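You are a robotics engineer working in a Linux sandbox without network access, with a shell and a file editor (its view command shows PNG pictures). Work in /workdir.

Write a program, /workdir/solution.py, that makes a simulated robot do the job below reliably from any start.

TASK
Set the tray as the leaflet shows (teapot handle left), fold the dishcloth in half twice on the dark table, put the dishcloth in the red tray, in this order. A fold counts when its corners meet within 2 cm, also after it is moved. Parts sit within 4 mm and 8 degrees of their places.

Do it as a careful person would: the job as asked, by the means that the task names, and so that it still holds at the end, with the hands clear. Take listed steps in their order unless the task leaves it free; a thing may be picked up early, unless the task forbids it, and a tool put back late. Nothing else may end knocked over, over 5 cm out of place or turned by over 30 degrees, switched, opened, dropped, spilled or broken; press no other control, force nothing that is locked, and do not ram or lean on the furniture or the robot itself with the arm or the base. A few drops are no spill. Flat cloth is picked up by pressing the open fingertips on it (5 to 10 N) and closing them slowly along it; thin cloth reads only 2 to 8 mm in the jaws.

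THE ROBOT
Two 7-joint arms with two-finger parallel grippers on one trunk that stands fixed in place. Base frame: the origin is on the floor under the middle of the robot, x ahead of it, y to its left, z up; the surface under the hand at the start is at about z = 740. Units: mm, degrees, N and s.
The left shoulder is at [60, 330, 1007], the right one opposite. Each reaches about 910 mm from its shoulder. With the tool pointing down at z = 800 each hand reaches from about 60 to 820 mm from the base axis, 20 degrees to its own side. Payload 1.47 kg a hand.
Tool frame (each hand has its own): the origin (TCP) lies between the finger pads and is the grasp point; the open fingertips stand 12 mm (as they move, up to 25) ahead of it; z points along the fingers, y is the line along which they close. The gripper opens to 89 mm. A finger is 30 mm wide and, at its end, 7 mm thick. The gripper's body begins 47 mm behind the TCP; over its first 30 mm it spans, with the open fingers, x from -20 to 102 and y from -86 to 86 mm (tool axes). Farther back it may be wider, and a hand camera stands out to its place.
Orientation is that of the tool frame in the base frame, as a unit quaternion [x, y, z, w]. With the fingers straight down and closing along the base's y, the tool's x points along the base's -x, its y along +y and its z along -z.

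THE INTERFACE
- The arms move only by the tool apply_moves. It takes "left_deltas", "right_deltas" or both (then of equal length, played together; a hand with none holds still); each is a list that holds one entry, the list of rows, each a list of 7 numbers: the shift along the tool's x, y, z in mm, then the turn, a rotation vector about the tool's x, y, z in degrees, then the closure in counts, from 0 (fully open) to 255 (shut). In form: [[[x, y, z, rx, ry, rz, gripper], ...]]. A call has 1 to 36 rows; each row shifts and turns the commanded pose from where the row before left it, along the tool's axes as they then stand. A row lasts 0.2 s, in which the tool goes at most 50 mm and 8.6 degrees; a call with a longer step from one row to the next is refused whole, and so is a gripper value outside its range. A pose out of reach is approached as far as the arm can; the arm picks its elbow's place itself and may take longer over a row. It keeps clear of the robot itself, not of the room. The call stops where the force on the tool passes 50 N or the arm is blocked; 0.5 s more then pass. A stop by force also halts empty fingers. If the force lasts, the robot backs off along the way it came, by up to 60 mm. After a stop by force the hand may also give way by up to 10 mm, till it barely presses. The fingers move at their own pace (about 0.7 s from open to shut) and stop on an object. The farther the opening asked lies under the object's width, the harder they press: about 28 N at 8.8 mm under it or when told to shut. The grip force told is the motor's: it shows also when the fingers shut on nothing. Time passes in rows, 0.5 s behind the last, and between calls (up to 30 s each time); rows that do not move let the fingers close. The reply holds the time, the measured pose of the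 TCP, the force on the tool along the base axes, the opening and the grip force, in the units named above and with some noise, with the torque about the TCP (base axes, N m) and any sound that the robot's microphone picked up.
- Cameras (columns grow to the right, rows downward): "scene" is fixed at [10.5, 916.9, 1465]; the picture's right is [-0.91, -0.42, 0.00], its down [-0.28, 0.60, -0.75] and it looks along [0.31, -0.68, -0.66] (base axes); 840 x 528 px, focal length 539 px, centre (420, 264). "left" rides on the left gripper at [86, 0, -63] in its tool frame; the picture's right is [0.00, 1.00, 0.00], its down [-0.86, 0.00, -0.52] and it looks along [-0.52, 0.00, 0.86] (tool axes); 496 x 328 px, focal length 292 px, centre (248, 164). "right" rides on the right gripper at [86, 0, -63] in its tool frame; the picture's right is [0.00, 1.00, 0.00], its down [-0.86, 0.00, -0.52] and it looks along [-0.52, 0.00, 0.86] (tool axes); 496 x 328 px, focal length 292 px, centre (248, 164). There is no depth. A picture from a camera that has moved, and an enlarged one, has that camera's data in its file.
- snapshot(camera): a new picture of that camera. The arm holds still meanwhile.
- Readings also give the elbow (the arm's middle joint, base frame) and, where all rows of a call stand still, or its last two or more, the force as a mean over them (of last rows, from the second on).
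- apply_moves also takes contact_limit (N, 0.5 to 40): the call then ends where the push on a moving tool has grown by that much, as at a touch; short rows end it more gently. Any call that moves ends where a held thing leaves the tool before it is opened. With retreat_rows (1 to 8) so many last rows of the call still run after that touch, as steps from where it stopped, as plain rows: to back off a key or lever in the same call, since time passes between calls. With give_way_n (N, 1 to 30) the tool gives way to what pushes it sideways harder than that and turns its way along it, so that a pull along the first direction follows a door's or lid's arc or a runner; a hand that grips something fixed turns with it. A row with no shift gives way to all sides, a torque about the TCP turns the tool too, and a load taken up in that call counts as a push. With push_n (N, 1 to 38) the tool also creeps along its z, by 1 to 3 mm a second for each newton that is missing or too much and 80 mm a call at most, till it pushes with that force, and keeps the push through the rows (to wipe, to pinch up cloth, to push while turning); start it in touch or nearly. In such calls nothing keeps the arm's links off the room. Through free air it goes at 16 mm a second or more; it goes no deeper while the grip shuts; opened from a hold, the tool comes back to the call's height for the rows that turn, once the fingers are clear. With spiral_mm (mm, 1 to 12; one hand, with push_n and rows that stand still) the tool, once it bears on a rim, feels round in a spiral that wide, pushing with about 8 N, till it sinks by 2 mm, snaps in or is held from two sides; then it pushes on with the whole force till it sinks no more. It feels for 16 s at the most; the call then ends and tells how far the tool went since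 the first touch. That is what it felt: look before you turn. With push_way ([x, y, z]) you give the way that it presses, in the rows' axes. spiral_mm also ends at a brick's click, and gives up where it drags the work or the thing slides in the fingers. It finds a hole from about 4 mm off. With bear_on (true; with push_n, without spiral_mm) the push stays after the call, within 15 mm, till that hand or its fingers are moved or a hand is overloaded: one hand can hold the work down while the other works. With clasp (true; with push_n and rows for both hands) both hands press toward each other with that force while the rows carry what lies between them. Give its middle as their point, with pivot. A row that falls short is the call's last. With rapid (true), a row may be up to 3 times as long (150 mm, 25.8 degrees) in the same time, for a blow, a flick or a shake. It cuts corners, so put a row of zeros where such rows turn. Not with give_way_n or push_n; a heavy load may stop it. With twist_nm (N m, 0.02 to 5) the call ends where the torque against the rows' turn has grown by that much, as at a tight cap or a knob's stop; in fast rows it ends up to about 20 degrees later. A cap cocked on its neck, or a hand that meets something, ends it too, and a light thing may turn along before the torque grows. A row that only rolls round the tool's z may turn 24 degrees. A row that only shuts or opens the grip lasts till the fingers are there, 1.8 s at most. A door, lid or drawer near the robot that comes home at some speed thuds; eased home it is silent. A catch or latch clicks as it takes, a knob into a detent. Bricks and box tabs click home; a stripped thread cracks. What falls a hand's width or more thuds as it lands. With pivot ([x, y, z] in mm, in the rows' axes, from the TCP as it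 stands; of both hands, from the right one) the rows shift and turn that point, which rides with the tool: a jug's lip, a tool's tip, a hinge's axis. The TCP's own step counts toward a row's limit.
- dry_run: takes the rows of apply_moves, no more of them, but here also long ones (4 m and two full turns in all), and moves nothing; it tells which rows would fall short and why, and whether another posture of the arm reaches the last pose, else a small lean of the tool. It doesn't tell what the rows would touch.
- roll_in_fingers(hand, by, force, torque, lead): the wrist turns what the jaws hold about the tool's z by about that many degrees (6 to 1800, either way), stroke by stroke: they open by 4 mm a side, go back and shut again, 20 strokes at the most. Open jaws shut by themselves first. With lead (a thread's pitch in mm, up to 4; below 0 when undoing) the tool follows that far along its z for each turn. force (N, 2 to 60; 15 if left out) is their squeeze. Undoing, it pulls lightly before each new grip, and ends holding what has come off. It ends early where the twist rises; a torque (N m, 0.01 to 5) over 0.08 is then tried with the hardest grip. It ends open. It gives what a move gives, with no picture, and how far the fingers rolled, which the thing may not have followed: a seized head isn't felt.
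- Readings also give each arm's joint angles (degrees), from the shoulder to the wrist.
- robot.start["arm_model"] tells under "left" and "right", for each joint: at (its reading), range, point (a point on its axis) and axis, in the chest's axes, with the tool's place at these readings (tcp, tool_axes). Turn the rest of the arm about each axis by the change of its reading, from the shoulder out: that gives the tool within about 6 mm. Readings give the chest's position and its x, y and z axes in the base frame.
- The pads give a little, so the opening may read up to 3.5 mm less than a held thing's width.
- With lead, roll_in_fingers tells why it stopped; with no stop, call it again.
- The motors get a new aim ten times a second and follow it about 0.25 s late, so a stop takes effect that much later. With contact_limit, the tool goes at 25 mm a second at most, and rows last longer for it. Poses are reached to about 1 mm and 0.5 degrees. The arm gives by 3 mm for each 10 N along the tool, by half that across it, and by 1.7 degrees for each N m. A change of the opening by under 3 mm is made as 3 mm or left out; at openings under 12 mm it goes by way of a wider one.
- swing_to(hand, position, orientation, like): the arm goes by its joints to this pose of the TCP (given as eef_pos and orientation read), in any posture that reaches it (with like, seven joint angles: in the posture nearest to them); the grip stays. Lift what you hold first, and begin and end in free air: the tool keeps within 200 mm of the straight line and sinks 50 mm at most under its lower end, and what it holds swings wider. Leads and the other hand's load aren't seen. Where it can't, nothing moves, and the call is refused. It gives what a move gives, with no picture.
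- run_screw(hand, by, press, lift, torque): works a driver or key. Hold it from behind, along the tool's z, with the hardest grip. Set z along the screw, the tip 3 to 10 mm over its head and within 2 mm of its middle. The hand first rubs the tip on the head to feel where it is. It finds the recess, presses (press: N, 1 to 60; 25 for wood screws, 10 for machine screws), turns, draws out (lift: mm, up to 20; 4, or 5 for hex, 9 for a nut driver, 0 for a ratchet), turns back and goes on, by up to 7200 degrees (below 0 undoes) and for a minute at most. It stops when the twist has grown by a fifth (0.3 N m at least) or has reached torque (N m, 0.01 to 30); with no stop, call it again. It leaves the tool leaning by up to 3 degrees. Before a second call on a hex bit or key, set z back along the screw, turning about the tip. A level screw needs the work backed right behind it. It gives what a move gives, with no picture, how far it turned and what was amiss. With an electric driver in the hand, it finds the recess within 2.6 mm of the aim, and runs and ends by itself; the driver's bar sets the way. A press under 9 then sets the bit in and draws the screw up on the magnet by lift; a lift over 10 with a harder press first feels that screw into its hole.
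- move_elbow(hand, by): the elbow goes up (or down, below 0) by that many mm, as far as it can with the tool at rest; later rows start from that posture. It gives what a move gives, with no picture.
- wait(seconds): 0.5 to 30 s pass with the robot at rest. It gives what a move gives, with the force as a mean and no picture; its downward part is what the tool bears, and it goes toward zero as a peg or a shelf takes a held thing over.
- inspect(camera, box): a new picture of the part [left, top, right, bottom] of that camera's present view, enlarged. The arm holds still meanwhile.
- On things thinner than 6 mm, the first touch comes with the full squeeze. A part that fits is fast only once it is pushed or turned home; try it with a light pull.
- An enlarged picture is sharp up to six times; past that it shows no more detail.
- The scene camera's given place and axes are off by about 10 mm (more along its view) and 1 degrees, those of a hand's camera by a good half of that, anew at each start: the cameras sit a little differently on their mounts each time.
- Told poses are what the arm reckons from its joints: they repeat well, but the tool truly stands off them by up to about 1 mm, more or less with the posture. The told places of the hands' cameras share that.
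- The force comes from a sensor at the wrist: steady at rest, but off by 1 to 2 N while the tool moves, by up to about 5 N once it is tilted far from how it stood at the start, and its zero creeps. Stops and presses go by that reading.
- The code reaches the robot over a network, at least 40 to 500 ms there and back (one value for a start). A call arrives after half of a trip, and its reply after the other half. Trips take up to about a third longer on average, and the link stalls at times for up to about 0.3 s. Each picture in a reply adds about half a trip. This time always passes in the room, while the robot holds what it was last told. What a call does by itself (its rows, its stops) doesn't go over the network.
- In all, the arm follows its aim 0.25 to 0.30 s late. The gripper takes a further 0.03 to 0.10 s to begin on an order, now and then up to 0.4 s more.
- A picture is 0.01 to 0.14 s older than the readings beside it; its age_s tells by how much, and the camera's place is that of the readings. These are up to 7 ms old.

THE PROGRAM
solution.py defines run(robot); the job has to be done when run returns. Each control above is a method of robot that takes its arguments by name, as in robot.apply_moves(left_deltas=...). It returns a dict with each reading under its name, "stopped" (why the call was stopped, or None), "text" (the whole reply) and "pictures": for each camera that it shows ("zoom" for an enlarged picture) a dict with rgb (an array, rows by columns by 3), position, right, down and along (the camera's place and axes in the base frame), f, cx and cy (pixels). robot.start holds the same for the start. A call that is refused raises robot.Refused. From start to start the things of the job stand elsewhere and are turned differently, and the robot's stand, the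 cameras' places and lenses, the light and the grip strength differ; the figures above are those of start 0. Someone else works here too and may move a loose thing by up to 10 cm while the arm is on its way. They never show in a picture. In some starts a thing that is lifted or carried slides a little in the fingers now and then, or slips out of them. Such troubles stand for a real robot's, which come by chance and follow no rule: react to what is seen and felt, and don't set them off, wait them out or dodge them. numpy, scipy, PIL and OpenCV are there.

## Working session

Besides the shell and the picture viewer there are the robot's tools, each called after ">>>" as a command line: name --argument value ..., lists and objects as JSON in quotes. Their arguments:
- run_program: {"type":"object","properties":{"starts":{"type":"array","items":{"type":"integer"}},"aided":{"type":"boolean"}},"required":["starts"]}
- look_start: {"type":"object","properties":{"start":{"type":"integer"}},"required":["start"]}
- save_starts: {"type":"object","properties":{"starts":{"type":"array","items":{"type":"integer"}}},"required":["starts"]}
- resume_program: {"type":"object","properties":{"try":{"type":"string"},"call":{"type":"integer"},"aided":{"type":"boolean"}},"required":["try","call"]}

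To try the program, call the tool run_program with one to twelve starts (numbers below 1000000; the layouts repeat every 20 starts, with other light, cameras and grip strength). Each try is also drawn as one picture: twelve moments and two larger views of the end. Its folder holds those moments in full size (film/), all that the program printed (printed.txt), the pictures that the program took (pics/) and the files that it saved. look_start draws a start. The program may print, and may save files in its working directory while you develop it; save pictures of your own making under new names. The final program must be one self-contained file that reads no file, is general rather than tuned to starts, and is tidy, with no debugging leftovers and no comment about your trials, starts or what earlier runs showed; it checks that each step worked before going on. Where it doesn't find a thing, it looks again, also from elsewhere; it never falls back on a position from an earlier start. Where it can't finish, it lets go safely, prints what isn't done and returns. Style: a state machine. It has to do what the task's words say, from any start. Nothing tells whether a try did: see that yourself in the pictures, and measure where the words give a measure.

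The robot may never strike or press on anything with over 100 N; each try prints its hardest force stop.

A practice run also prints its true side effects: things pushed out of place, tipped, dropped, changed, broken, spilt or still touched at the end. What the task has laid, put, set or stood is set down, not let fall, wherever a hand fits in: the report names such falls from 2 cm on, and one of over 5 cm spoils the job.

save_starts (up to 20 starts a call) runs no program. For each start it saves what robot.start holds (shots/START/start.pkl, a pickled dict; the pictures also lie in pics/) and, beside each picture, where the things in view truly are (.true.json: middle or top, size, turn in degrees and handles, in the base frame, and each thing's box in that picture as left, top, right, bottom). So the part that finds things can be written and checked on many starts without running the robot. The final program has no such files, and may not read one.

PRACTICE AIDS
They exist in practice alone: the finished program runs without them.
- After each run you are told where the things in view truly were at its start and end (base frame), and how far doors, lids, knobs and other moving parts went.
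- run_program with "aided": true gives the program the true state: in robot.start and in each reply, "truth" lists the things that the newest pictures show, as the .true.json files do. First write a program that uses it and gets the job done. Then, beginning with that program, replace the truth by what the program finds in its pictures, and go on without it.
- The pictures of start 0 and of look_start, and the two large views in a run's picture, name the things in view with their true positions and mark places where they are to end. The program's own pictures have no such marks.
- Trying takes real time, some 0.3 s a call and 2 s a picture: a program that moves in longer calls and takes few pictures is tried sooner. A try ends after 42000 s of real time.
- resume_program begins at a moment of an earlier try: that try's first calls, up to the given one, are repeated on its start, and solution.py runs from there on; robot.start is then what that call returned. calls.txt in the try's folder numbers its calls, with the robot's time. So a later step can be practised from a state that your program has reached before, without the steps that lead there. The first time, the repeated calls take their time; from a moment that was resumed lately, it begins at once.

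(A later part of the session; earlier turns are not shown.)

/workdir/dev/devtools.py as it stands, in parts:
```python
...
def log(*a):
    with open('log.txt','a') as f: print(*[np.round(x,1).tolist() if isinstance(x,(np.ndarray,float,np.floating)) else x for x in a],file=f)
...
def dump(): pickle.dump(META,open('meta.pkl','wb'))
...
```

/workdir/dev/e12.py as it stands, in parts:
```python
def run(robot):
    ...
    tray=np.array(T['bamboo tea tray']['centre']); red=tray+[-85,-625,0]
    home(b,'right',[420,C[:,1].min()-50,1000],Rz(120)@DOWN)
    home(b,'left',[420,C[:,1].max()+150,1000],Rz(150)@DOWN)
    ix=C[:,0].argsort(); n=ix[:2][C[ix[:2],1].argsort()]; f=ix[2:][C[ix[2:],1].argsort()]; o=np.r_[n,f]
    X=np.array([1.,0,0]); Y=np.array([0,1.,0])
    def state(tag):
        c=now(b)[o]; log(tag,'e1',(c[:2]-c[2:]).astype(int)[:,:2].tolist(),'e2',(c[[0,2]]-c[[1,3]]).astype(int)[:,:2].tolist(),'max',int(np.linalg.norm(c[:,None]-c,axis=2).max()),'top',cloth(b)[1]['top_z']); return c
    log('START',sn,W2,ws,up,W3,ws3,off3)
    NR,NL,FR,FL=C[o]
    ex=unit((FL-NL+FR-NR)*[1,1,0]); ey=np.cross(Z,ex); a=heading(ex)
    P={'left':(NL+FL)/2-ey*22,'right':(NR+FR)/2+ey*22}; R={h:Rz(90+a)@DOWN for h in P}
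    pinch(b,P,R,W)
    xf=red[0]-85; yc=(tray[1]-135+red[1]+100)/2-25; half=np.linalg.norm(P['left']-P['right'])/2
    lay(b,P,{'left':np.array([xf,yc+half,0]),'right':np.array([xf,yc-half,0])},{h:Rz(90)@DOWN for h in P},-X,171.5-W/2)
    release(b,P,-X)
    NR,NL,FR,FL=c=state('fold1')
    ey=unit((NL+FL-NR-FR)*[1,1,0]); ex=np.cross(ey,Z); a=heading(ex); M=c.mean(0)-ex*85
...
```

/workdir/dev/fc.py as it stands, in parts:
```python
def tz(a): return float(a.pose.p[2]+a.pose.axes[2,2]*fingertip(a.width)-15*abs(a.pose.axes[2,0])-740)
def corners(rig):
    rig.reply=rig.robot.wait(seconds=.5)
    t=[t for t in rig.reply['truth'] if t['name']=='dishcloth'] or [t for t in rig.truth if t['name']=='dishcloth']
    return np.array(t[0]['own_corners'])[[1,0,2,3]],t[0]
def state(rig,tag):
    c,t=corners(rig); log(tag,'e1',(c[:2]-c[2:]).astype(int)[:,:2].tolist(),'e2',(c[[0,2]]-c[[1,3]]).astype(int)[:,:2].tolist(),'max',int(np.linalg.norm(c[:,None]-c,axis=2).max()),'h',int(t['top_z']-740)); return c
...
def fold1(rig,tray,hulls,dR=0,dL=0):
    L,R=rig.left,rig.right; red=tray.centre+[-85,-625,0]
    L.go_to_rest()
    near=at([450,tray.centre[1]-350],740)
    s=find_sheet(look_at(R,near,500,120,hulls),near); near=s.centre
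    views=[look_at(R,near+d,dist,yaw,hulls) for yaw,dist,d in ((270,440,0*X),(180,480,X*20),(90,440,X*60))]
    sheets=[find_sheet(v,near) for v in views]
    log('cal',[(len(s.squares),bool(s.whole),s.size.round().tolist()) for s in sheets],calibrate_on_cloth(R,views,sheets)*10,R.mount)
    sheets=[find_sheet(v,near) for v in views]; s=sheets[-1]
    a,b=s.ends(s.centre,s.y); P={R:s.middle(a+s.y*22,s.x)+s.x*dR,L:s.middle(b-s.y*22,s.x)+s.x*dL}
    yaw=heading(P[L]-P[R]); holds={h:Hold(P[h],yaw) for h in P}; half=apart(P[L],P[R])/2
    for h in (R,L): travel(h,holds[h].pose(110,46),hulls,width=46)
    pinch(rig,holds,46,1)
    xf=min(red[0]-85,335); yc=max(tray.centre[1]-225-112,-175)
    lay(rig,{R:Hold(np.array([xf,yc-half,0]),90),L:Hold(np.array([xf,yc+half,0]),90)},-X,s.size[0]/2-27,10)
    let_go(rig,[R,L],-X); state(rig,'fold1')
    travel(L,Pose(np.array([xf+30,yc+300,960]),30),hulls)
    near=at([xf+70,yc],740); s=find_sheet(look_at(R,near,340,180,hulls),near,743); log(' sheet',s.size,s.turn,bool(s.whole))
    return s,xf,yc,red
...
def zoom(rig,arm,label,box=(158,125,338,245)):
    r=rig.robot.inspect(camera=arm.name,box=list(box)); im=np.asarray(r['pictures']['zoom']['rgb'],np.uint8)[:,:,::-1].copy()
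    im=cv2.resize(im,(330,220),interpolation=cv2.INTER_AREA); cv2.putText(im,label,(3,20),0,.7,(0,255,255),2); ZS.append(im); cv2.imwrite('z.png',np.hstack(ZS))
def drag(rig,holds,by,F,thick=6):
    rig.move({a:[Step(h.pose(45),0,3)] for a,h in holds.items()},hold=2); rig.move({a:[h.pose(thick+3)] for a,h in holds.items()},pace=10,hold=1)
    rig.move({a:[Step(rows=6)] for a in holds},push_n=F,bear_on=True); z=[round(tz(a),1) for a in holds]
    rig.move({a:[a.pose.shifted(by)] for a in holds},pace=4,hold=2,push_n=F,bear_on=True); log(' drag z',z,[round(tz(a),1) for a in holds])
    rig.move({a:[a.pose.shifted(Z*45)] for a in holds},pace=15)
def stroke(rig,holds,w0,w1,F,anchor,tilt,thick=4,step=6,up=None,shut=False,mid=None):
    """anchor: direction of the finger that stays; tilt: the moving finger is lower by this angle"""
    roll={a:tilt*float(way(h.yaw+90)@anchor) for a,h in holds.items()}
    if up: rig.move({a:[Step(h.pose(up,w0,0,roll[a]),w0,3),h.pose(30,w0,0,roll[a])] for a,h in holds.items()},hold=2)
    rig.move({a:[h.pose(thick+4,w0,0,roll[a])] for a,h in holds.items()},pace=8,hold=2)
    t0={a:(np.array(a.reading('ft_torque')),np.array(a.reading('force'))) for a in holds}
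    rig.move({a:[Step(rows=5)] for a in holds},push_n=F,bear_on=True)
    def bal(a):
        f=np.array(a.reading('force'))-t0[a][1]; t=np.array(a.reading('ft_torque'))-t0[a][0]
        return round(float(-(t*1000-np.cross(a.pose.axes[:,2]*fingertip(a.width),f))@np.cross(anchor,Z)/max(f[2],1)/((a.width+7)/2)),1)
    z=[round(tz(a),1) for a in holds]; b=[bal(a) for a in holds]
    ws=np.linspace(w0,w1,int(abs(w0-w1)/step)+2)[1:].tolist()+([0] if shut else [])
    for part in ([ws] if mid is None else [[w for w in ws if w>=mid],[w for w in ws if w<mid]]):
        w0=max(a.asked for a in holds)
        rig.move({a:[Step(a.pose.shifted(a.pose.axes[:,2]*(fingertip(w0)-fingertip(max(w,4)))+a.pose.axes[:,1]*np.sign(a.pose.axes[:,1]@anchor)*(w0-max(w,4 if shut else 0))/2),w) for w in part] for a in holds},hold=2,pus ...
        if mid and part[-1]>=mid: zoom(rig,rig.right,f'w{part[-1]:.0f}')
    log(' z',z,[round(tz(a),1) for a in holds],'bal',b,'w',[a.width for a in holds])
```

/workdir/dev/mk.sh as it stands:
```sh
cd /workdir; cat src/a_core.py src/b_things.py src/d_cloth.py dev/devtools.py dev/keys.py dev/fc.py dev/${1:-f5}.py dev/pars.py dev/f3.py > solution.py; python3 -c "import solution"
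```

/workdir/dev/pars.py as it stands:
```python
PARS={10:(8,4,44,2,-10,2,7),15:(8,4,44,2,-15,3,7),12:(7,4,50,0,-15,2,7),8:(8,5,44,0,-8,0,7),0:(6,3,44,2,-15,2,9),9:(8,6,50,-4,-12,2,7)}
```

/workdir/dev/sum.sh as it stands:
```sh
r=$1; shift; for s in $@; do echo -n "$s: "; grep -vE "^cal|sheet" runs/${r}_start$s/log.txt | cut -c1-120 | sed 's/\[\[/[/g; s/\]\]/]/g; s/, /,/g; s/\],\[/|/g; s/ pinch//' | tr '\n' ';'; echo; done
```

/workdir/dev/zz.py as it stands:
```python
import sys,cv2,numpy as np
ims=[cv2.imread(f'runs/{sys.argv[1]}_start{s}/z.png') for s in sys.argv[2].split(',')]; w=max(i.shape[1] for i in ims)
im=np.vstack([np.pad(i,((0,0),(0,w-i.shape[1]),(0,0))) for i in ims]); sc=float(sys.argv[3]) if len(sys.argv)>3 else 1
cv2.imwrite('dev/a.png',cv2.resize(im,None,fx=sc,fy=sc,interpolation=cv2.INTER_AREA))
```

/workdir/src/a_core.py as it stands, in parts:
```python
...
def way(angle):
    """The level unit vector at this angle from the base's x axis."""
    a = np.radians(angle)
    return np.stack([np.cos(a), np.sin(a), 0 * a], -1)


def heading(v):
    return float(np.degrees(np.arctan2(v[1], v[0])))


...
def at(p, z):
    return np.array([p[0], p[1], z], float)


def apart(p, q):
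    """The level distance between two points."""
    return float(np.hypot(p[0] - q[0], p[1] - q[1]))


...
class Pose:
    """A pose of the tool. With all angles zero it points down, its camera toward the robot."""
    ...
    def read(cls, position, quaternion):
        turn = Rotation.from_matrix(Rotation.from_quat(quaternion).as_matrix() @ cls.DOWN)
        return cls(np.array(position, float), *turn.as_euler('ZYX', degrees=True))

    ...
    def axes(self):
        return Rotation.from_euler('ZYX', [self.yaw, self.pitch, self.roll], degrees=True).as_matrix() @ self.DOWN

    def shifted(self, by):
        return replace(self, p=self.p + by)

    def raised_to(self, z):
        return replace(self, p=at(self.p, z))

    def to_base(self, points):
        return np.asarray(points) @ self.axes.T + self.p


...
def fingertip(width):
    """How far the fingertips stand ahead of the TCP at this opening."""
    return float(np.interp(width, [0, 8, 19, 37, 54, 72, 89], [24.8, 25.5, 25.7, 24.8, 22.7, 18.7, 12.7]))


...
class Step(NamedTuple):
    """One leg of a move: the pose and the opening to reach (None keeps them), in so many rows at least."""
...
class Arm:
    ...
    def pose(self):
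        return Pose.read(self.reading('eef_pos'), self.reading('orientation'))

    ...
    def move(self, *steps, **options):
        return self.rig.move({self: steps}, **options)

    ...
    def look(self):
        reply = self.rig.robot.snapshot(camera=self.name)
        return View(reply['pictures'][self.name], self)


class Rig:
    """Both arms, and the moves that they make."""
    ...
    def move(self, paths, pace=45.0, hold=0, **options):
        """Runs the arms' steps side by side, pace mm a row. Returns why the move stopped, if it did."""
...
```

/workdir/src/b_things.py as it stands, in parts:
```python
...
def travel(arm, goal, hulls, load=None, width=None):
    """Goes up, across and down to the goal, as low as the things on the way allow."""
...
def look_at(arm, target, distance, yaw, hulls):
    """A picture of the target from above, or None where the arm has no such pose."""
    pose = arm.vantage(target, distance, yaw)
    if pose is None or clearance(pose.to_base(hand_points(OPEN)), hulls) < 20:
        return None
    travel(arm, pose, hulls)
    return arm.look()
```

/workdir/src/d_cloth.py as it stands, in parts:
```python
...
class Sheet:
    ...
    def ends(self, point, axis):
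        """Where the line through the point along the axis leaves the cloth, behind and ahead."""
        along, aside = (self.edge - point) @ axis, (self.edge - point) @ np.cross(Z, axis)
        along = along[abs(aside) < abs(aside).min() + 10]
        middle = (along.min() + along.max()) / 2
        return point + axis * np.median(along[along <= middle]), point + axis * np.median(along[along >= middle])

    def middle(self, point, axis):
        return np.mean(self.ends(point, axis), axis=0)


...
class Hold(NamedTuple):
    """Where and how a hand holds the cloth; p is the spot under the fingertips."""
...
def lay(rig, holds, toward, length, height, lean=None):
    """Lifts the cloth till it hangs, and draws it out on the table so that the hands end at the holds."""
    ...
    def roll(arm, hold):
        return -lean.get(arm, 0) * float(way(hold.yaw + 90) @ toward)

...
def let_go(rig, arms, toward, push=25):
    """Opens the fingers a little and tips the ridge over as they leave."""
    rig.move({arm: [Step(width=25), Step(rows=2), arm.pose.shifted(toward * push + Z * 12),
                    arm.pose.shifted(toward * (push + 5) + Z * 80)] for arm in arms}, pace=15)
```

View /workdir/dev/a.png

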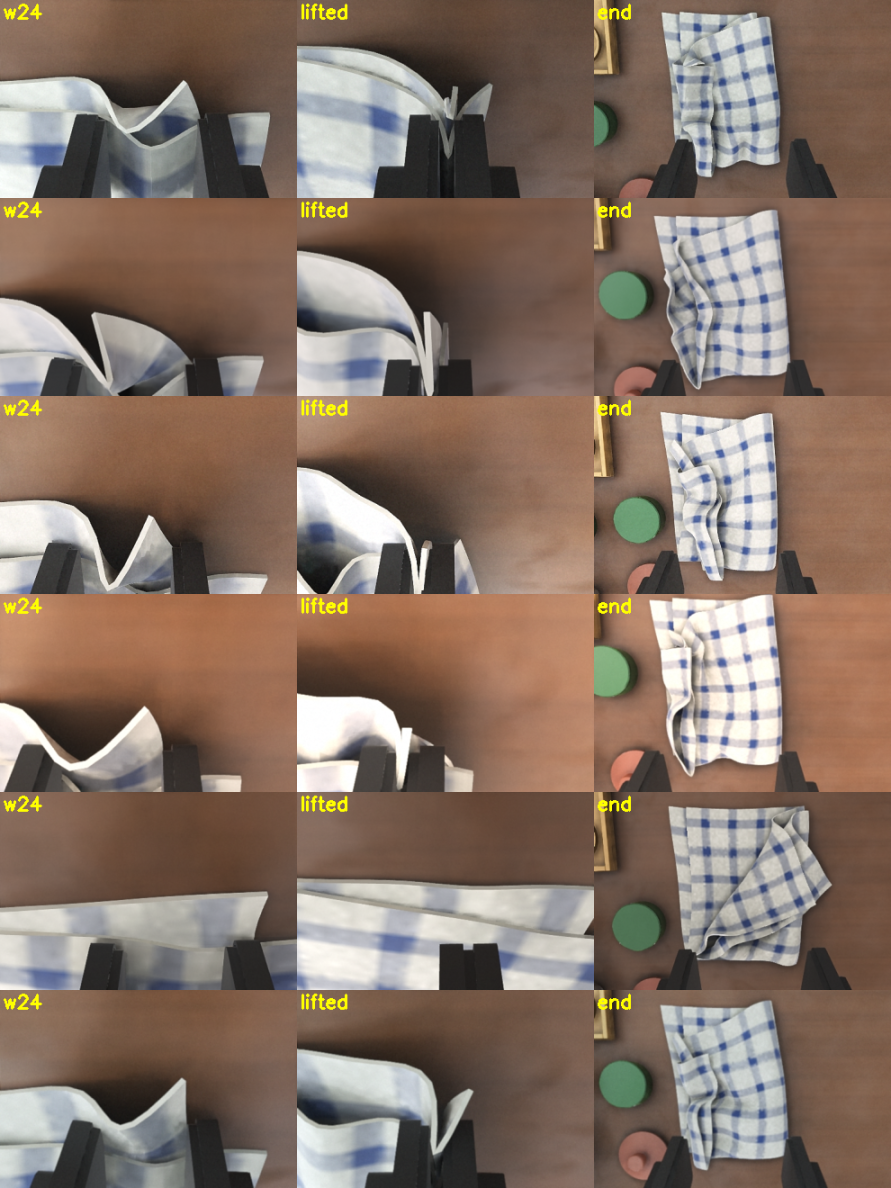

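```bash
cd /workdir; python3 - <<'E'
s=open('dev/fc.py').read()
a=s.index("    xf=min(red[0]-85,335)"); b=s.index("    travel(L,Pose(np.array([xf+30")
s=s[:a]+"""    xf=min(red[0]-85,335); yc=max(tray.centre[1]-225-125,-175)
    lay(rig,{R:Hold(np.array([xf+165,yc-half,0]),90),L:Hold(np.array([xf+165,yc+half,0]),90)},X,s.size[0]/2-27,10)
    let_go(rig,[R,L],X); state(rig,'fold1')
"""+s[b:]
s=s.replace("near=at([xf+70,yc],740)","near=at([xf+85,yc],740)").replace("zoom(rig,rig.right,f'w","zoom(rig,rig.left,f'w")
s=s[:s.index("def stroke")]
s+='''
def gather2(rig,holds,w0,F,mid=24,cam=None,thick=4,rise=0):
    rig.move({a:[Step(h.pose(85,w0),w0,3),h.pose(30,w0)] for a,h in holds.items()},hold=2)
    rig.move({a:[h.pose(thick+4,w0)] for a,h in holds.items()},pace=8,hold=1)
    rig.move({a:[Step(rows=5)] for a in holds},push_n=F,bear_on=True); z=[round(tz(a),1) for a in holds]
    ws=np.linspace(w0,14,int(abs(w0-14)/6)+2)[1:].tolist()+[0]
    for k,part in enumerate([[w for w in ws if w>=mid],[w for w in ws if w<mid]]):
        w0=max(a.asked for a in holds)
        if k and rise:
            rig.move({a:[Step(a.pose.shifted(Z*rise),rows=2)] for a in holds}); rig.move({a:[Step(width=0)] for a in holds},hold=1); break
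        rig.move({a:[Step(a.pose.shifted(a.pose.axes[:,2]*(fingertip(w0)-fingertip(max(w,4)))),w) for w in part] for a in holds},hold=2,push_n=F,bear_on=True)
        if cam and not k: zoom(rig,cam,f'w{part[-1]:.0f}')
    log(' z',z,[round(tz(a),1) for a in holds],'w',[a.width for a in holds])
'''
open('dev/fc.py','w').write(s)
E
cat > dev/f12.py <<'E'
def cloth_job(rig,tray,hulls,par,yoff=0):
    L,R=rig.left,rig.right
    W2,pitch,inset,F,oL,oR,rise=par; log('PAR',par)
    s,xf,yc,red=fold1(rig,tray,hulls); u=s.y
    a,b=s.ends(s.centre,s.x); P={L:s.middle(a+s.x*25,u)+u*oL,R:s.middle(b-s.x*27,u)+u*oR}
    x=np.mean([s.ends(P[L]+u*d,s.x)[0]@s.x for d in (-W2/2,W2/2)])+15+inset; P[L]=P[L]+s.x*(x-P[L]@s.x)
    yaw=heading(P[R]-P[L]); gap=apart(P[L],P[R]); H={L:Hold(P[L],yaw,pitch),R:Hold(P[R],yaw+180)}
    travel(R,H[R].pose(110,W2),hulls,width=W2); travel(L,H[L].pose(110,W2,Y*150),hulls,width=W2)
    rig.move({h:[H[h].pose(85,W2)] for h in H}); L.move(H[L].pose(12,W2),pace=20,hold=2); zoom(rig,L,'over'); L.move(H[L].pose(60,W2))
    gather2(rig,H,W2,F,cam=L,rise=rise)
    rig.move({h:[H[h].pose(30)] for h in H},pace=12,hold=1); zoom(rig,L,'lifted'); log(' w',L.width,R.width)
    lay(rig,{R:Hold(np.array([xf+20+gap,yc-30,0]),180),L:Hold(np.array([xf+20,yc-30,0]),0,pitch)},-Y,s.size[1]/2-W2/2+2,12); state(rig,'laid')
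    let_go(rig,[R,L],-Y); state(rig,'fold2')
    travel(L,Pose(np.array([xf+30,yc+300,960]),30),hulls)
    look_at(R,at([xf+80,yc+30],745),260,180,hulls); zoom(rig,R,'end',(60,20,440,273))
E
echo "PARS={10:(56,-12,8,7,0,0,0),15:(56,-12,8,7,3,3,0),12:(62,-12,5,7,0,0,0),8:(62,-12,11,7,3,3,0),0:(68,-15,8,8,0,0,4),9:(50,-12,8,9,2,2,0)}" > dev/pars.py; sh dev/mk.sh f12
```

```text
(no output)
```

>>> run_program --starts '[10,15,12,8,0,9]' --aided true

```text
start 10: the program ran to its end; ended at 115 s after 48 calls; force stops 0; side effects: none; picture: runs/032_start10/film.png
truly, at the start (base frame, mm): clay teapot middle [274.0, 381.0, 772.0], turned -10.0 degrees; tea strainer middle [231.0, 251.0, 758.0], turned 99.0 degrees; teapot lid middle [244.0, 170.0, 756.0], turned 87.0 degrees; green tea caddy middle [549.0, 506.0, 775.0], turned -78.0 degrees; caddy lid middle [341.0, 224.0, 750.0], turned 95.0 degrees; tasting cup middle [314.0, 514.0, 765.0], turned -79.0 degrees; tasting cup middle [650.0, 605.0, 765.0], turned -61.0 degrees; tasting cup middle [459.0, 543.0, 765.0], turned 46.0 degrees; tasting cup middle [344.0, 623.0, 765.0], turned 60.0 degrees; dishcloth middle [428.0, -33.0, 741.0], its own corners [[243.0, 98.0, 741.0], [261.0, -175.0, 741.0], [604.0, -158.0, 741.0], [586.0, 115.0, 742.0]], 100% lying open; dark table top [530.0, 100.0, 740.0], turned -90.0 degrees; towel basket top [400.0, -300.0, 745.0], turned -90.0 degrees; bamboo tea tray middle [485.0, 325.0, 748.0], turned -90.0 degrees; tea tray leaflet middle [721.0, 326.0, 873.0], turned -96.0 degrees; red tray middle [400.0, -300.0, 755.0], turned -90.0 degrees
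truly, at the end (base frame, mm): clay teapot middle [274.0, 381.0, 772.0], turned -10.0 degrees; tea strainer middle [231.0, 251.0, 758.0], turned 99.0 degrees; teapot lid middle [244.0, 170.0, 756.0], turned 87.0 degrees; green tea caddy middle [549.0, 506.0, 775.0], turned -78.0 degrees; caddy lid middle [341.0, 224.0, 750.0], turned 95.0 degrees; tasting cup middle [314.0, 514.0, 765.0], turned -79.0 degrees; tasting cup middle [650.0, 605.0, 765.0], turned -61.0 degrees; tasting cup middle [459.0, 543.0, 765.0], turned 46.0 degrees; tasting cup middle [344.0, 623.0, 765.0], turned 60.0 degrees; dishcloth middle [394.0, -7.0, 745.0], its own corners [[299.0, 61.0, 741.0], [310.0, 40.0, 741.0], [325.0, 60.0, 741.0], [311.0, 59.0, 741.0]], 27% lying open; dark table top [530.0, 100.0, 740.0], turned -90.0 degrees; towel basket top [400.0, -300.0, 745.0], turned -90.0 degrees; bamboo tea tray middle [485.0, 325.0, 748.0], turned -90.0 degrees; red tray middle [400.0, -300.0, 755.0], turned -90.0 degrees; tea tray leaflet middle [721.0, 326.0, 873.0], turned -96.0 degrees

start 15: the program ran to its end; ended at 108 s after 48 calls; force stops 0; side effects: none; picture: runs/032_start15/film.png
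truly, at the start (base frame, mm): clay teapot middle [361.0, 380.0, 772.0], turned 1.0 degrees; tea strainer middle [326.0, 255.0, 758.0], turned 90.0 degrees; teapot lid middle [287.0, 166.0, 756.0], turned 92.0 degrees; green tea caddy middle [311.0, 520.0, 775.0], turned 139.0 degrees; caddy lid middle [401.0, 169.0, 750.0], turned 104.0 degrees; tasting cup middle [461.0, 614.0, 765.0], turned -47.0 degrees; tasting cup middle [621.0, 515.0, 765.0], turned 72.0 degrees; tasting cup middle [395.0, 517.0, 765.0], turned 165.0 degrees; tasting cup middle [562.0, 624.0, 765.0], turned 100.0 degrees; dishcloth middle [487.0, -35.0, 741.0], its own corners [[323.0, 120.0, 741.0], [302.0, -152.0, 741.0], [644.0, -184.0, 741.0], [664.0, 89.0, 742.0]], 100% lying open; dark table top [580.0, 100.0, 740.0], turned -90.0 degrees; towel basket top [450.0, -300.0, 745.0], turned -90.0 degrees; bamboo tea tray middle [535.0, 325.0, 748.0], turned -90.0 degrees; red tray middle [450.0, -300.0, 755.0], turned -90.0 degrees; tea tray leaflet middle [782.0, 252.0, 873.0], turned -87.0 degrees
truly, at the end (base frame, mm): clay teapot middle [361.0, 380.0, 772.0], turned 1.0 degrees; tea strainer middle [326.0, 255.0, 758.0], turned 90.0 degrees; teapot lid middle [287.0, 166.0, 756.0], turned 92.0 degrees; green tea caddy middle [311.0, 520.0, 775.0], turned 139.0 degrees; caddy lid middle [401.0, 169.0, 750.0], turned 104.0 degrees; tasting cup middle [461.0, 614.0, 765.0], turned -47.0 degrees; tasting cup middle [621.0, 515.0, 765.0], turned 72.0 degrees; tasting cup middle [395.0, 517.0, 765.0], turned 165.0 degrees; tasting cup middle [562.0, 624.0, 765.0], turned 100.0 degrees; dishcloth middle [442.0, 8.0, 751.0], its own corners [[306.0, 40.0, 741.0], [337.0, 22.0, 741.0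], [459.0, -42.0, 741.0], [435.0, 100.0, 741.0]], 33% lying open; dark table top [580.0, 100.0, 740.0], turned -90.0 degrees; bamboo tea tray middle [535.0, 325.0, 748.0], turned -90.0 degrees; red tray middle [450.0, -300.0, 755.0], turned -90.0 degrees; tea tray leaflet middle [782.0, 252.0, 873.0], turned -87.0 degrees

start 12: the program ran to its end; ended at 117 s after 48 calls; force stops 0; side effects: none; picture: runs/032_start12/film.png
truly, at the start (base frame, mm): clay teapot middle [309.0, 373.0, 772.0], turned -1.0 degrees; tea strainer middle [246.0, 188.0, 758.0], turned 69.0 degrees; teapot lid middle [267.0, 101.0, 756.0], turned 89.0 degrees; green tea caddy middle [342.0, 191.0, 775.0], turned 100.0 degrees; caddy lid middle [350.0, 109.0, 750.0], turned 85.0 degrees; tasting cup middle [265.0, 505.0, 765.0], turned 41.0 degrees; tasting cup middle [435.0, 468.0, 765.0], turned 103.0 degrees; tasting cup middle [454.0, 573.0, 765.0], turned -117.0 degrees; tasting cup middle [639.0, 484.0, 765.0], turned 52.0 degrees; dishcloth middle [370.0, -80.0, 741.0], its own corners [[199.0, 68.0, 741.0], [191.0, -205.0, 741.0], [533.0, -221.0, 741.0], [541.0, 53.0, 742.0]], 100% lying open; dark table top [530.0, 50.0, 740.0], turned -90.0 degrees; towel basket top [400.0, -350.0, 745.0], turned -90.0 degrees; bamboo tea tray middle [485.0, 275.0, 748.0], turned -90.0 degrees; tea tray leaflet middle [752.0, 202.0, 873.0], turned -87.0 degrees
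truly, at the end (base frame, mm): clay teapot middle [309.0, 373.0, 772.0], turned -1.0 degrees; tea strainer middle [246.0, 188.0, 758.0], turned 69.0 degrees; teapot lid middle [267.0, 101.0, 756.0], turned 89.0 degrees; green tea caddy middle [342.0, 191.0, 775.0], turned 100.0 degrees; caddy lid middle [350.0, 109.0, 750.0], turned 85.0 degrees; tasting cup middle [265.0, 505.0, 765.0], turned 41.0 degrees; tasting cup middle [435.0, 468.0, 765.0], turned 103.0 degrees; tasting cup middle [454.0, 573.0, 765.0], turned -117.0 degrees; tasting cup middle [639.0, 484.0, 765.0], turned 52.0 degrees; dishcloth middle [417.0, -58.0, 749.0], its own corners [[316.0, 15.0, 741.0], [337.0, -6.0, 741.0], [383.0, -15.0, 741.0], [383.0, 11.0, 741.0]], 30% lying open; dark table top [530.0, 50.0, 740.0], turned -90.0 degrees; bamboo tea tray middle [485.0, 275.0, 748.0], turned -90.0 degrees; red tray middle [400.0, -350.0, 755.0], turned -90.0 degrees; tea tray leaflet middle [752.0, 202.0, 873.0], turned -87.0 degrees

start 8: the program ran to its end; ended at 137 s after 48 calls; force stops 0; side effects: none; picture: runs/032_start8/film.png
truly, at the start (base frame, mm): clay teapot middle [324.0, 327.0, 772.0], turned -3.0 degrees; tea strainer middle [302.0, 192.0, 758.0], turned 75.0 degrees; teapot lid middle [299.0, 106.0, 756.0], turned 96.0 degrees; green tea caddy middle [401.0, 210.0, 775.0], turned 91.0 degrees; caddy lid middle [417.0, 93.0, 750.0], turned -84.0 degrees; tasting cup middle [323.0, 465.0, 765.0], turned 72.0 degrees; tasting cup middle [492.0, 542.0, 765.0], turned -27.0 degrees; tasting cup middle [629.0, 555.0, 765.0], turned 134.0 degrees; tasting cup middle [429.0, 456.0, 765.0], turned -8.0 degrees; dishcloth middle [425.0,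 -88.0, 741.0], its own corners [[251.0, 57.0, 741.0], [248.0, -217.0, 741.0], [591.0, -227.0, 741.0], [594.0, 47.0, 742.0]], 100% lying open; dark table top [580.0, 50.0, 740.0], turned -90.0 degrees; towel basket top [450.0, -350.0, 745.0], turned -90.0 degrees; bamboo tea tray middle [535.0, 275.0, 748.0], turned -90.0 degrees; tea tray leaflet middle [762.0, 263.0, 873.0], turned -84.0 degrees; red tray middle [450.0, -350.0, 755.0], turned -90.0 degrees
truly, at the end (base frame, mm): clay teapot middle [324.0, 327.0, 772.0], turned -3.0 degrees; tea strainer middle [302.0, 192.0, 758.0], turned 75.0 degrees; teapot lid middle [299.0, 106.0, 756.0], turned 96.0 degrees; green tea caddy middle [401.0, 210.0, 775.0], turned 91.0 degrees; caddy lid middle [417.0, 93.0, 750.0], turned -84.0 degrees; tasting cup middle [323.0, 465.0, 765.0], turned 72.0 degrees; tasting cup middle [492.0, 542.0, 765.0], turned -27.0 degrees; tasting cup middle [629.0, 555.0, 765.0], turned 134.0 degrees; tasting cup middle [429.0, 456.0, 765.0], turned -8.0 degrees; dishcloth middle [417.0, -59.0, 745.0], its own corners [[322.0, -1.0, 741.0], [348.0, 14.0, 741.0], [357.0, 29.0, 741.0], [339.0, 0.0, 741.0]], 30% lying open; dark table top [580.0, 50.0, 740.0], turned -90.0 degrees; towel basket top [450.0, -350.0, 745.0], turned -90.0 degrees; bamboo tea tray middle [535.0, 275.0, 748.0], turned -90.0 degrees; red tray middle [450.0, -350.0, 755.0], turned -90.0 degrees; tea tray leaflet middle [762.0, 263.0, 873.0], turned -84.0 degrees

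start 0: the program ran to its end; ended at 112 s after 49 calls; force stops 0; side effects: none; picture: runs/032_start0/film.png
truly, at the start (base frame, mm): clay teapot middle [306.0, 307.0, 772.0], turned 4.0 degrees; tea strainer middle [249.0, 138.0, 758.0], turned 90.0 degrees; teapot lid middle [247.0, 55.0, 756.0], turned 78.0 degrees; green tea caddy middle [328.0, 168.0, 775.0], turned 87.0 degrees; caddy lid middle [338.0, 66.0, 750.0], turned 70.0 degrees; tasting cup middle [541.0, 437.0, 765.0], turned 134.0 degrees; tasting cup middle [255.0, 472.0, 765.0], turned -59.0 degrees; tasting cup middle [371.0, 447.0, 765.0], turned 74.0 degrees; tasting cup middle [432.0, 537.0, 765.0], turned -119.0 degrees; dishcloth middle [378.0, -133.0, 741.0], its own corners [[205.0, 13.0, 741.0], [200.0, -261.0, 741.0], [543.0, -273.0, 741.0], [548.0, 1.0, 742.0]], 100% lying open; dark table top [530.0, 0.0, 740.0], turned -90.0 degrees; towel basket top [400.0, -400.0, 745.0], turned -90.0 degrees; bamboo tea tray middle [485.0, 225.0, 748.0], turned -90.0 degrees; tea tray leaflet middle [755.0, 148.0, 873.0], turned -90.0 degrees; red tray middle [400.0, -400.0, 755.0], turned -90.0 degrees
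truly, at the end (base frame, mm): clay teapot middle [306.0, 307.0, 772.0], turned 4.0 degrees; tea strainer middle [249.0, 138.0, 758.0], turned 90.0 degrees; teapot lid middle [247.0, 55.0, 756.0], turned 78.0 degrees; green tea caddy middle [328.0, 168.0, 775.0], turned 87.0 degrees; caddy lid middle [338.0, 66.0, 750.0], turned 70.0 degrees; tasting cup middle [541.0, 437.0, 765.0], turned 134.0 degrees; tasting cup middle [255.0, 472.0, 765.0], turned -59.0 degrees; tasting cup middle [371.0, 447.0, 765.0], turned 74.0 degrees; tasting cup middle [432.0, 537.0, 765.0], turned -119.0 degrees; dishcloth middle [402.0, -126.0, 747.0], its own corners [[312.0, -52.0, 741.0], [328.0, -77.0, 741.0], [358.0, -32.0, 741.0], [325.0, -54.0, 741.0]], 29% lying open; dark table top [530.0, 0.0, 740.0], turned -90.0 degrees; towel basket top [400.0, -400.0, 745.0], turned -90.0 degrees; bamboo tea tray middle [485.0, 225.0, 748.0], turned -90.0 degrees; red tray middle [400.0, -400.0, 755.0], turned -90.0 degrees; tea tray leaflet middle [755.0, 148.0, 873.0], turned -90.0 degrees

start 9: the program ran to its end; ended at 115 s after 48 calls; force stops 0; side effects: none; picture: runs/032_start9/film.png
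truly, at the start (base frame, mm): clay teapot middle [340.0, 283.0, 772.0], turned -3.0 degrees; tea strainer middle [321.0, 150.0, 758.0], turned 110.0 degrees; teapot lid middle [314.0, 62.0, 756.0], turned 93.0 degrees; green tea caddy middle [405.0, 152.0, 775.0], turned 87.0 degrees; caddy lid middle [400.0, 66.0, 750.0], turned 94.0 degrees; tasting cup middle [390.0, 400.0, 765.0], turned 94.0 degrees; tasting cup middle [598.0, 442.0, 765.0], turned -101.0 degrees; tasting cup middle [514.0, 423.0, 765.0], turned -13.0 degrees; tasting cup middle [469.0, 545.0, 765.0], turned -31.0 degrees; dishcloth middle [436.0, -135.0, 741.0], its own corners [[254.0, 0.0, 741.0], [266.0, -273.0, 741.0], [609.0, -264.0, 741.0], [597.0, 9.0, 742.0]], 100% lying open; dark table top [580.0, 0.0, 740.0], turned -90.0 degrees; towel basket top [450.0, -400.0, 745.0], turned -90.0 degrees; bamboo tea tray middle [535.0, 225.0, 748.0], turned -90.0 degrees
truly, at the end (base frame, mm): clay teapot middle [340.0, 283.0, 772.0], turned -3.0 degrees; tea strainer middle [321.0, 150.0, 758.0], turned 110.0 degrees; teapot lid middle [314.0, 62.0, 756.0], turned 93.0 degrees; green tea caddy middle [405.0, 152.0, 775.0], turned 87.0 degrees; caddy lid middle [400.0, 66.0, 750.0], turned 94.0 degrees; tasting cup middle [390.0, 400.0, 765.0], turned 94.0 degrees; tasting cup middle [598.0, 442.0, 765.0], turned -101.0 degrees; tasting cup middle [514.0, 423.0, 765.0], turned -13.0 degrees; tasting cup middle [469.0, 545.0, 765.0], turned -31.0 degrees; dishcloth middle [414.0, -117.0, 747.0], its own corners [[319.0, -42.0, 742.0], [326.0, -101.0, 741.0], [342.0, -72.0, 741.0], [331.0, -45.0, 741.0]], 29% lying open; dark table top [580.0, 0.0, 740.0], turned -90.0 degrees; towel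 basket top [450.0, -400.0, 745.0], turned -90.0 degrees; bamboo tea tray middle [535.0, 225.0, 748.0], turned -90.0 degrees; red tray middle [450.0, -400.0, 755.0], turned -90.0 degrees; tea tray leaflet middle [794.0, 179.0, 873.0], turned -96.0 degrees
```

```bash
cd /workdir; sh dev/sum.sh 032 10 15 12 8 0 9; python3 dev/zz.py 032 10,15,12,8,0,9 0.85
```

```text
10: PAR (56,-12,8,7,0,0,0);fold1 e1 [-4,1|-10,2] e2 [3,-274|-3,-273] max 275 h 16; z [1.7,1.9] [1.7,2.4] w [3.3,4.4]; w 3.0 4.4;laid e1 [-15,-21|-12,3] e2 [11,-21|14,3] max 26 h 33;fold2 e1 [-15,-20|-12,2] e2 [11,-21|14,1] max 26 h 24;
15: PAR (56,-12,8,7,3,3,0);fold1 e1 [-7,2|-10,3] e2 [1,-274|-2,-273] max 276 h 17; z [1.4,1.2] [2.3,1.4] w [2.5,5.5]; w 2.5 2.1;laid e1 [-122,65|-131,-62] e2 [31,-17|22,-144] max 173 h 51;fold2 e1 [-122,64|-129,-60] e2 [31,-18|24,-142] max 173 h 43;
12: PAR (62,-12,5,7,0,0,0);fold1 e1 [-7,3|-9,6] e2 [-1,-274|-3,-271] max 277 h 17; z [1.0,1.6] [1.2,1.7] w [12.4,4.3]; w 12.1 3.6;laid e1 [-45,13|-72,10] e2 [30,-20|3,-23] max 81 h 31;fold2 e1 [-46,9|-67,4] e2 [21,-21|0,-26] max 73 h 38;
8: PAR (62,-12,11,7,3,3,0);fold1 e1 [-5,2|-13,3] e2 [2,-274|-6,-273] max 276 h 16; z [1.5,1.3] [1.3,1.6] w [6.8,6.5]; w 6.5 5.7;laid e1 [-9,-15|-16,0] e2 [25,14|18,29] max 44 h 30;fold2 e1 [-9,-15|-17,-1] e2 [26,15|18,29] max 46 h 29;
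0: PAR (68,-15,8,8,0,0,4);fold1 e1 [-7,2|-11,3] e2 [0,-274|-4,-273] max 276 h 17; z [1.2,1.7] [2.1,3.9] w [4.6,3.4]; w 4.6 3.4;laid e1 [-29,-46|-15,0] e2 [21,-24|35,22] max 54 h 42;fold2 e1 [-30,-45|-13,2] e2 [16,-25|33,22] max 54 h 38;
9: PAR (50,-12,8,9,2,2,0);fold1 e1 [-3,3|-9,4] e2 [2,-274|-4,-273] max 277 h 18; z [1.6,1.3] [1.2,1.3] w [5.9,4.7]; w 5.3 2.5;laid e1 [-16,-28|-7,11] e2 [3,-62|12,-23] max 62 h 38;fold2 e1 [-16,-29|-12,3] e2 [7,-59|11,-27] max 59 h 30;
```

View /workdir/dev/a.png

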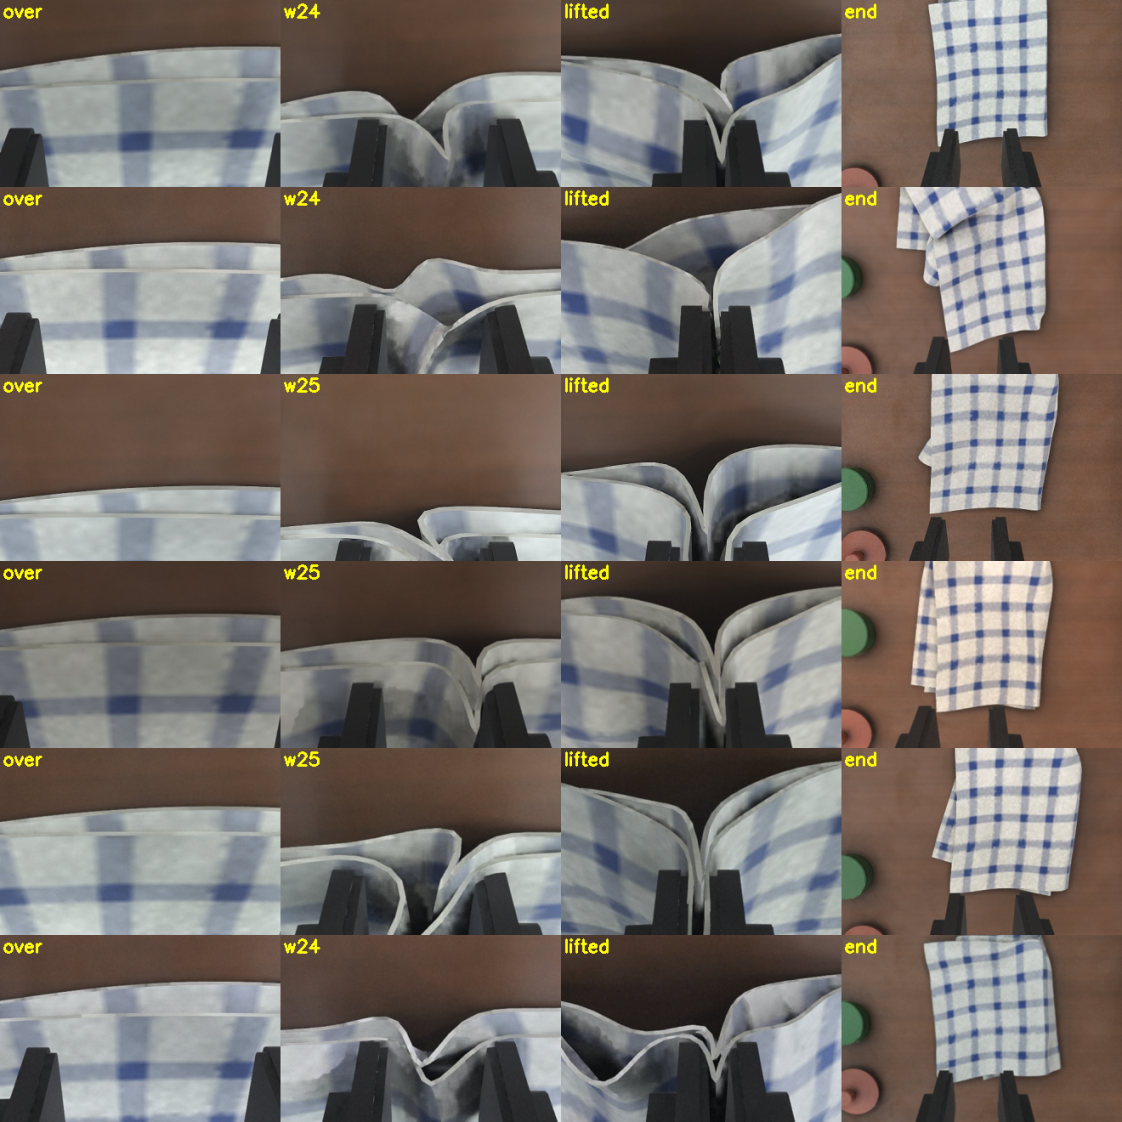

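```bash
cd /workdir; cat dev/mkr.sh; tail -4 runs/032_start10/calls.txt | cut -c1-150; cat > dev/r2.py <<'E'
def run(robot):
  try:
    rig=Rig(robot); rig.truth=[]; L,R=rig.left,rig.right
    R.move(Step(width=0,rows=3)); R.look(); last=[None]
    def rep(tag):
        R.look(); c,t=corners(rig); log(tag,'NR,NL,FR,FL',(c[:,:2]-(last[0][:,:2] if last[0] is not None else 0)).round().astype(int).tolist(),'max',int(np.linalg.norm(c[:,None]-c,axis=2).max()),'h',int(t['top_z']-740)); last[0]=c; return c
    c=rep('start')
    def dr(p,by,F,pitch=0):
        h=Hold(p,180,pitch); R.move(Step(h.pose(60),0,3),hold=1); drag(rig,{R:h},by,F,thick=8); R.move(R.pose.raised_to(860)); return rep(f'drag {by[:2]} F{F}')
    for off,by,F in ((50,-10,1.5),(50,10,1.5),(50,-10,5),(50,10,5),(105,-10,2),(105,10,2),(50,20,2),(50,-20,2)):
        c=dr(at([c[1,0]+45,c[1,1]-off],740),Y*by,F)
    def jog(p,W0,W1,F,hs):
        h=Hold(p-Y*W0/2,180); roll=lambda w:-np.degrees(hs/(w+7))*float(way(270)@Y)*-1
        q=lambda w,z:Hold(p-Y*w/2,180).pose(z,w,0,roll(w))
        R.move(Step(q(W0,60),W0,3),q(W0,12),pace=20,hold=2); t=R.pose.to_base([[0,W0/2,fingertip(W0)],[0,-W0/2,fingertip(W0)]]); log('  tips',t[:,1:].round(1).tolist())
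        R.move(Step(rows=8),push_n=F,bear_on=True); z=tz(R)
        a=R.pose; R.move(*[Step(replace(a,roll=a.roll+roll(w)-roll(W0)).shifted(Y*(W0-w)/2+Z*(fingertip(w)-fingertip(W0))),w) for w in np.linspace(W0,W1,7)[1:]],hold=2,push_n=F,bear_on=True)
        log('  z',z,tz(R),R.width); zoom(rig,R,'jog'); R.move(R.pose.shifted(Z*20),pace=10); R.move(R.pose.raised_to(860)); return rep('jog')
    c=dr(at([c[1,0]+45,c[1,1]-50],740),Y*-20,2)
    for k in range(2): c=jog(at([c[:,0].max()+20,c[:,1].max()+3],740),62,32,4,4)
    look_at(R,at([390,0],745),260,180,np.array([[0,0,1,700.]])); zoom(rig,R,'end',(60,20,440,273))
  finally: dump()
E
sh dev/mkr.sh r2
```

```text
cd /workdir; cat src/a_core.py src/b_things.py src/d_cloth.py dev/devtools.py dev/keys.py dev/fc.py dev/$1.py > solution.py; python3 -c "import solution"
45 111.2 s apply_moves
46 113.8 s apply_moves
47 114.0 s snapshot
48 114.4 s inspect
```

>>> resume_program --try "runs/032_start10" --call 48 --aided true

```text
start 10: the program ran to its end; ended at 263 s after 104 calls; force stops 0; side effects: none; picture: runs/033_start10/film.png
truly, at the start (base frame, mm): clay teapot middle [274.0, 381.0, 772.0], turned -10.0 degrees; tea strainer middle [231.0, 251.0, 758.0], turned 99.0 degrees; teapot lid middle [244.0, 170.0, 756.0], turned 87.0 degrees; green tea caddy middle [549.0, 506.0, 775.0], turned -78.0 degrees; caddy lid middle [341.0, 224.0, 750.0], turned 95.0 degrees; tasting cup middle [314.0, 514.0, 765.0], turned -79.0 degrees; tasting cup middle [650.0, 605.0, 765.0], turned -61.0 degrees; tasting cup middle [459.0, 543.0, 765.0], turned 46.0 degrees; tasting cup middle [344.0, 623.0, 765.0], turned 60.0 degrees; dishcloth middle [428.0, -33.0, 741.0], its own corners [[243.0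, 98.0, 741.0], [261.0, -175.0, 741.0], [604.0, -158.0, 741.0], [586.0, 115.0, 742.0]], 100% lying open; dark table top [530.0, 100.0, 740.0], turned -90.0 degrees; towel basket top [400.0, -300.0, 745.0], turned -90.0 degrees; bamboo tea tray middle [485.0, 325.0, 748.0], turned -90.0 degrees; tea tray leaflet middle [721.0, 326.0, 873.0], turned -96.0 degrees; red tray middle [400.0, -300.0, 755.0], turned -90.0 degrees
truly, at the end (base frame, mm): clay teapot middle [274.0, 381.0, 772.0], turned -10.0 degrees; tea strainer middle [231.0, 251.0, 758.0], turned 99.0 degrees; teapot lid middle [244.0, 170.0, 756.0], turned 87.0 degrees; green tea caddy middle [549.0, 506.0, 775.0], turned -78.0 degrees; caddy lid middle [341.0, 224.0, 750.0], turned 95.0 degrees; tasting cup middle [314.0, 514.0, 765.0], turned -79.0 degrees; tasting cup middle [650.0, 605.0, 765.0], turned -61.0 degrees; tasting cup middle [459.0, 543.0, 765.0], turned 46.0 degrees; tasting cup middle [344.0, 623.0, 765.0], turned 60.0 degrees; dishcloth middle [395.0, 32.0, 745.0], its own corners [[305.0, 106.0, 741.0], [315.0, 85.0, 741.0], [332.0, 104.0, 741.0], [318.0, 105.0, 741.0]], 27% lying open; dark table top [530.0, 100.0, 740.0], turned -90.0 degrees; towel basket top [400.0, -300.0, 745.0], turned -90.0 degrees; bamboo tea tray middle [485.0, 325.0, 748.0], turned -90.0 degrees; red tray middle [400.0, -300.0, 755.0], turned -90.0 degrees; tea tray leaflet middle [721.0, 326.0, 873.0], turned -96.0 degrees
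```

```bash
cd /workdir; cat runs/033_start10/log.txt | cut -c1-150; python3 dev/zz.py 033 10 1
```

```text
start NR,NL,FR,FL [[310, 40], [299, 61], [325, 60], [311, 59]] max 26 h 24
 drag z [6.9] [3.9]
drag [ -0. -10.] F1.5 NR,NL,FR,FL [[-2, -9], [-3, -11], [-3, -8], [-2, -9]] max 26 h 24
 drag z [6.7] [3.9]
drag [ 0. 10.] F1.5 NR,NL,FR,FL [[2, 9], [2, 10], [3, 9], [2, 10]] max 27 h 24
 drag z [3.4] [3.6]
drag [ -0. -10.] F5 NR,NL,FR,FL [[-1, -8], [-1, -8], [-1, -8], [-1, -9]] max 27 h 24
 drag z [3.5] [3.6]
drag [ 0. 10.] F5 NR,NL,FR,FL [[2, 11], [2, 11], [2, 10], [2, 11]] max 27 h 23
 drag z [7.1] [4.6]
drag [ -0. -10.] F2 NR,NL,FR,FL [[-5, -11], [-6, -11], [-6, -9], [-6, -10]] max 27 h 22
 drag z [6.0] [4.1]
drag [ 0. 10.] F2 NR,NL,FR,FL [[3, 7], [4, 7], [4, 6], [4, 7]] max 27 h 21
 drag z [5.0] [3.9]
drag [ 0. 20.] F2 NR,NL,FR,FL [[3, 22], [4, 23], [4, 20], [4, 21]] max 27 h 21
 drag z [4.6] [3.5]
drag [ -0. -20.] F2 NR,NL,FR,FL [[-3, -21], [-5, -23], [-5, -20], [-5, -21]] max 27 h 21
 drag z [5.3] [4.1]
drag [ -0. -20.] F2 NR,NL,FR,FL [[-4, -22], [-5, -23], [-5, -20], [-5, -21]] max 27 h 21
  tips [[-18.9, 750.3], [42.9, 754.1]]
  z 5.9 6.1 31.8
jog NR,NL,FR,FL [[7, 35], [9, 36], [10, 32], [10, 34]] max 28 h 21
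  tips [[12.6, 750.2], [74.5, 753.6]]
  z 4.8 5.1 31.8
jog NR,NL,FR,FL [[3, 32], [5, 34], [4, 32], [4, 33]] max 27 h 21
```

View /workdir/dev/a.png

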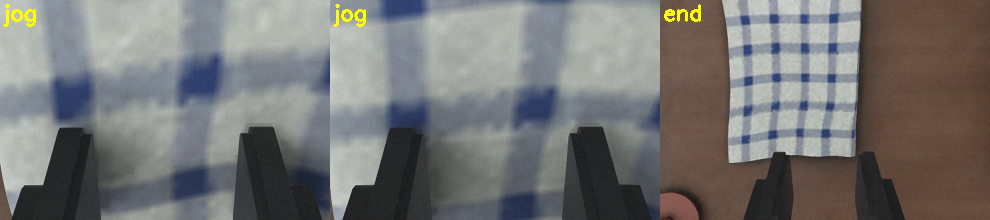

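```bash
cd /workdir; python3 - <<'E'
s=open('dev/r2.py').read()
s=s.replace("*float(way(270)@Y)*-1","*-1")
a=s.index("    for off,by,F in"); b=s.index("    def jog")
s=s[:a]+s[b:]
s=s.replace("    c=dr(at([c[1,0]+45,c[1,1]-50],740),Y*-20,2)\n","")
s=s.replace("    for k in range(2): c=jog(at([c[:,0].max()+20,c[:,1].max()+3],740),62,32,4,4)\n","""    c=dr(at([c[1,0]+85,c[1,1]-60],740),Y*-45,2)
    for dx,W0,F in ((15,68,3),(15,68,6),(105,68,4),(15,62,4)): c=jog(at([c[:,0].max()+dx,c[:,1].max()+3],740),W0,36,F,3)
    log(c[:,:2].round().tolist())
""").replace("at([390,0],745)","at([420,-90],745)").replace("zoom(rig,R,'jog')","zoom(rig,R,'jog',(100,70,400,270))")
open('dev/r2.py','w').write(s)
E
sh dev/mkr.sh r2
```

```text
(no output)
```

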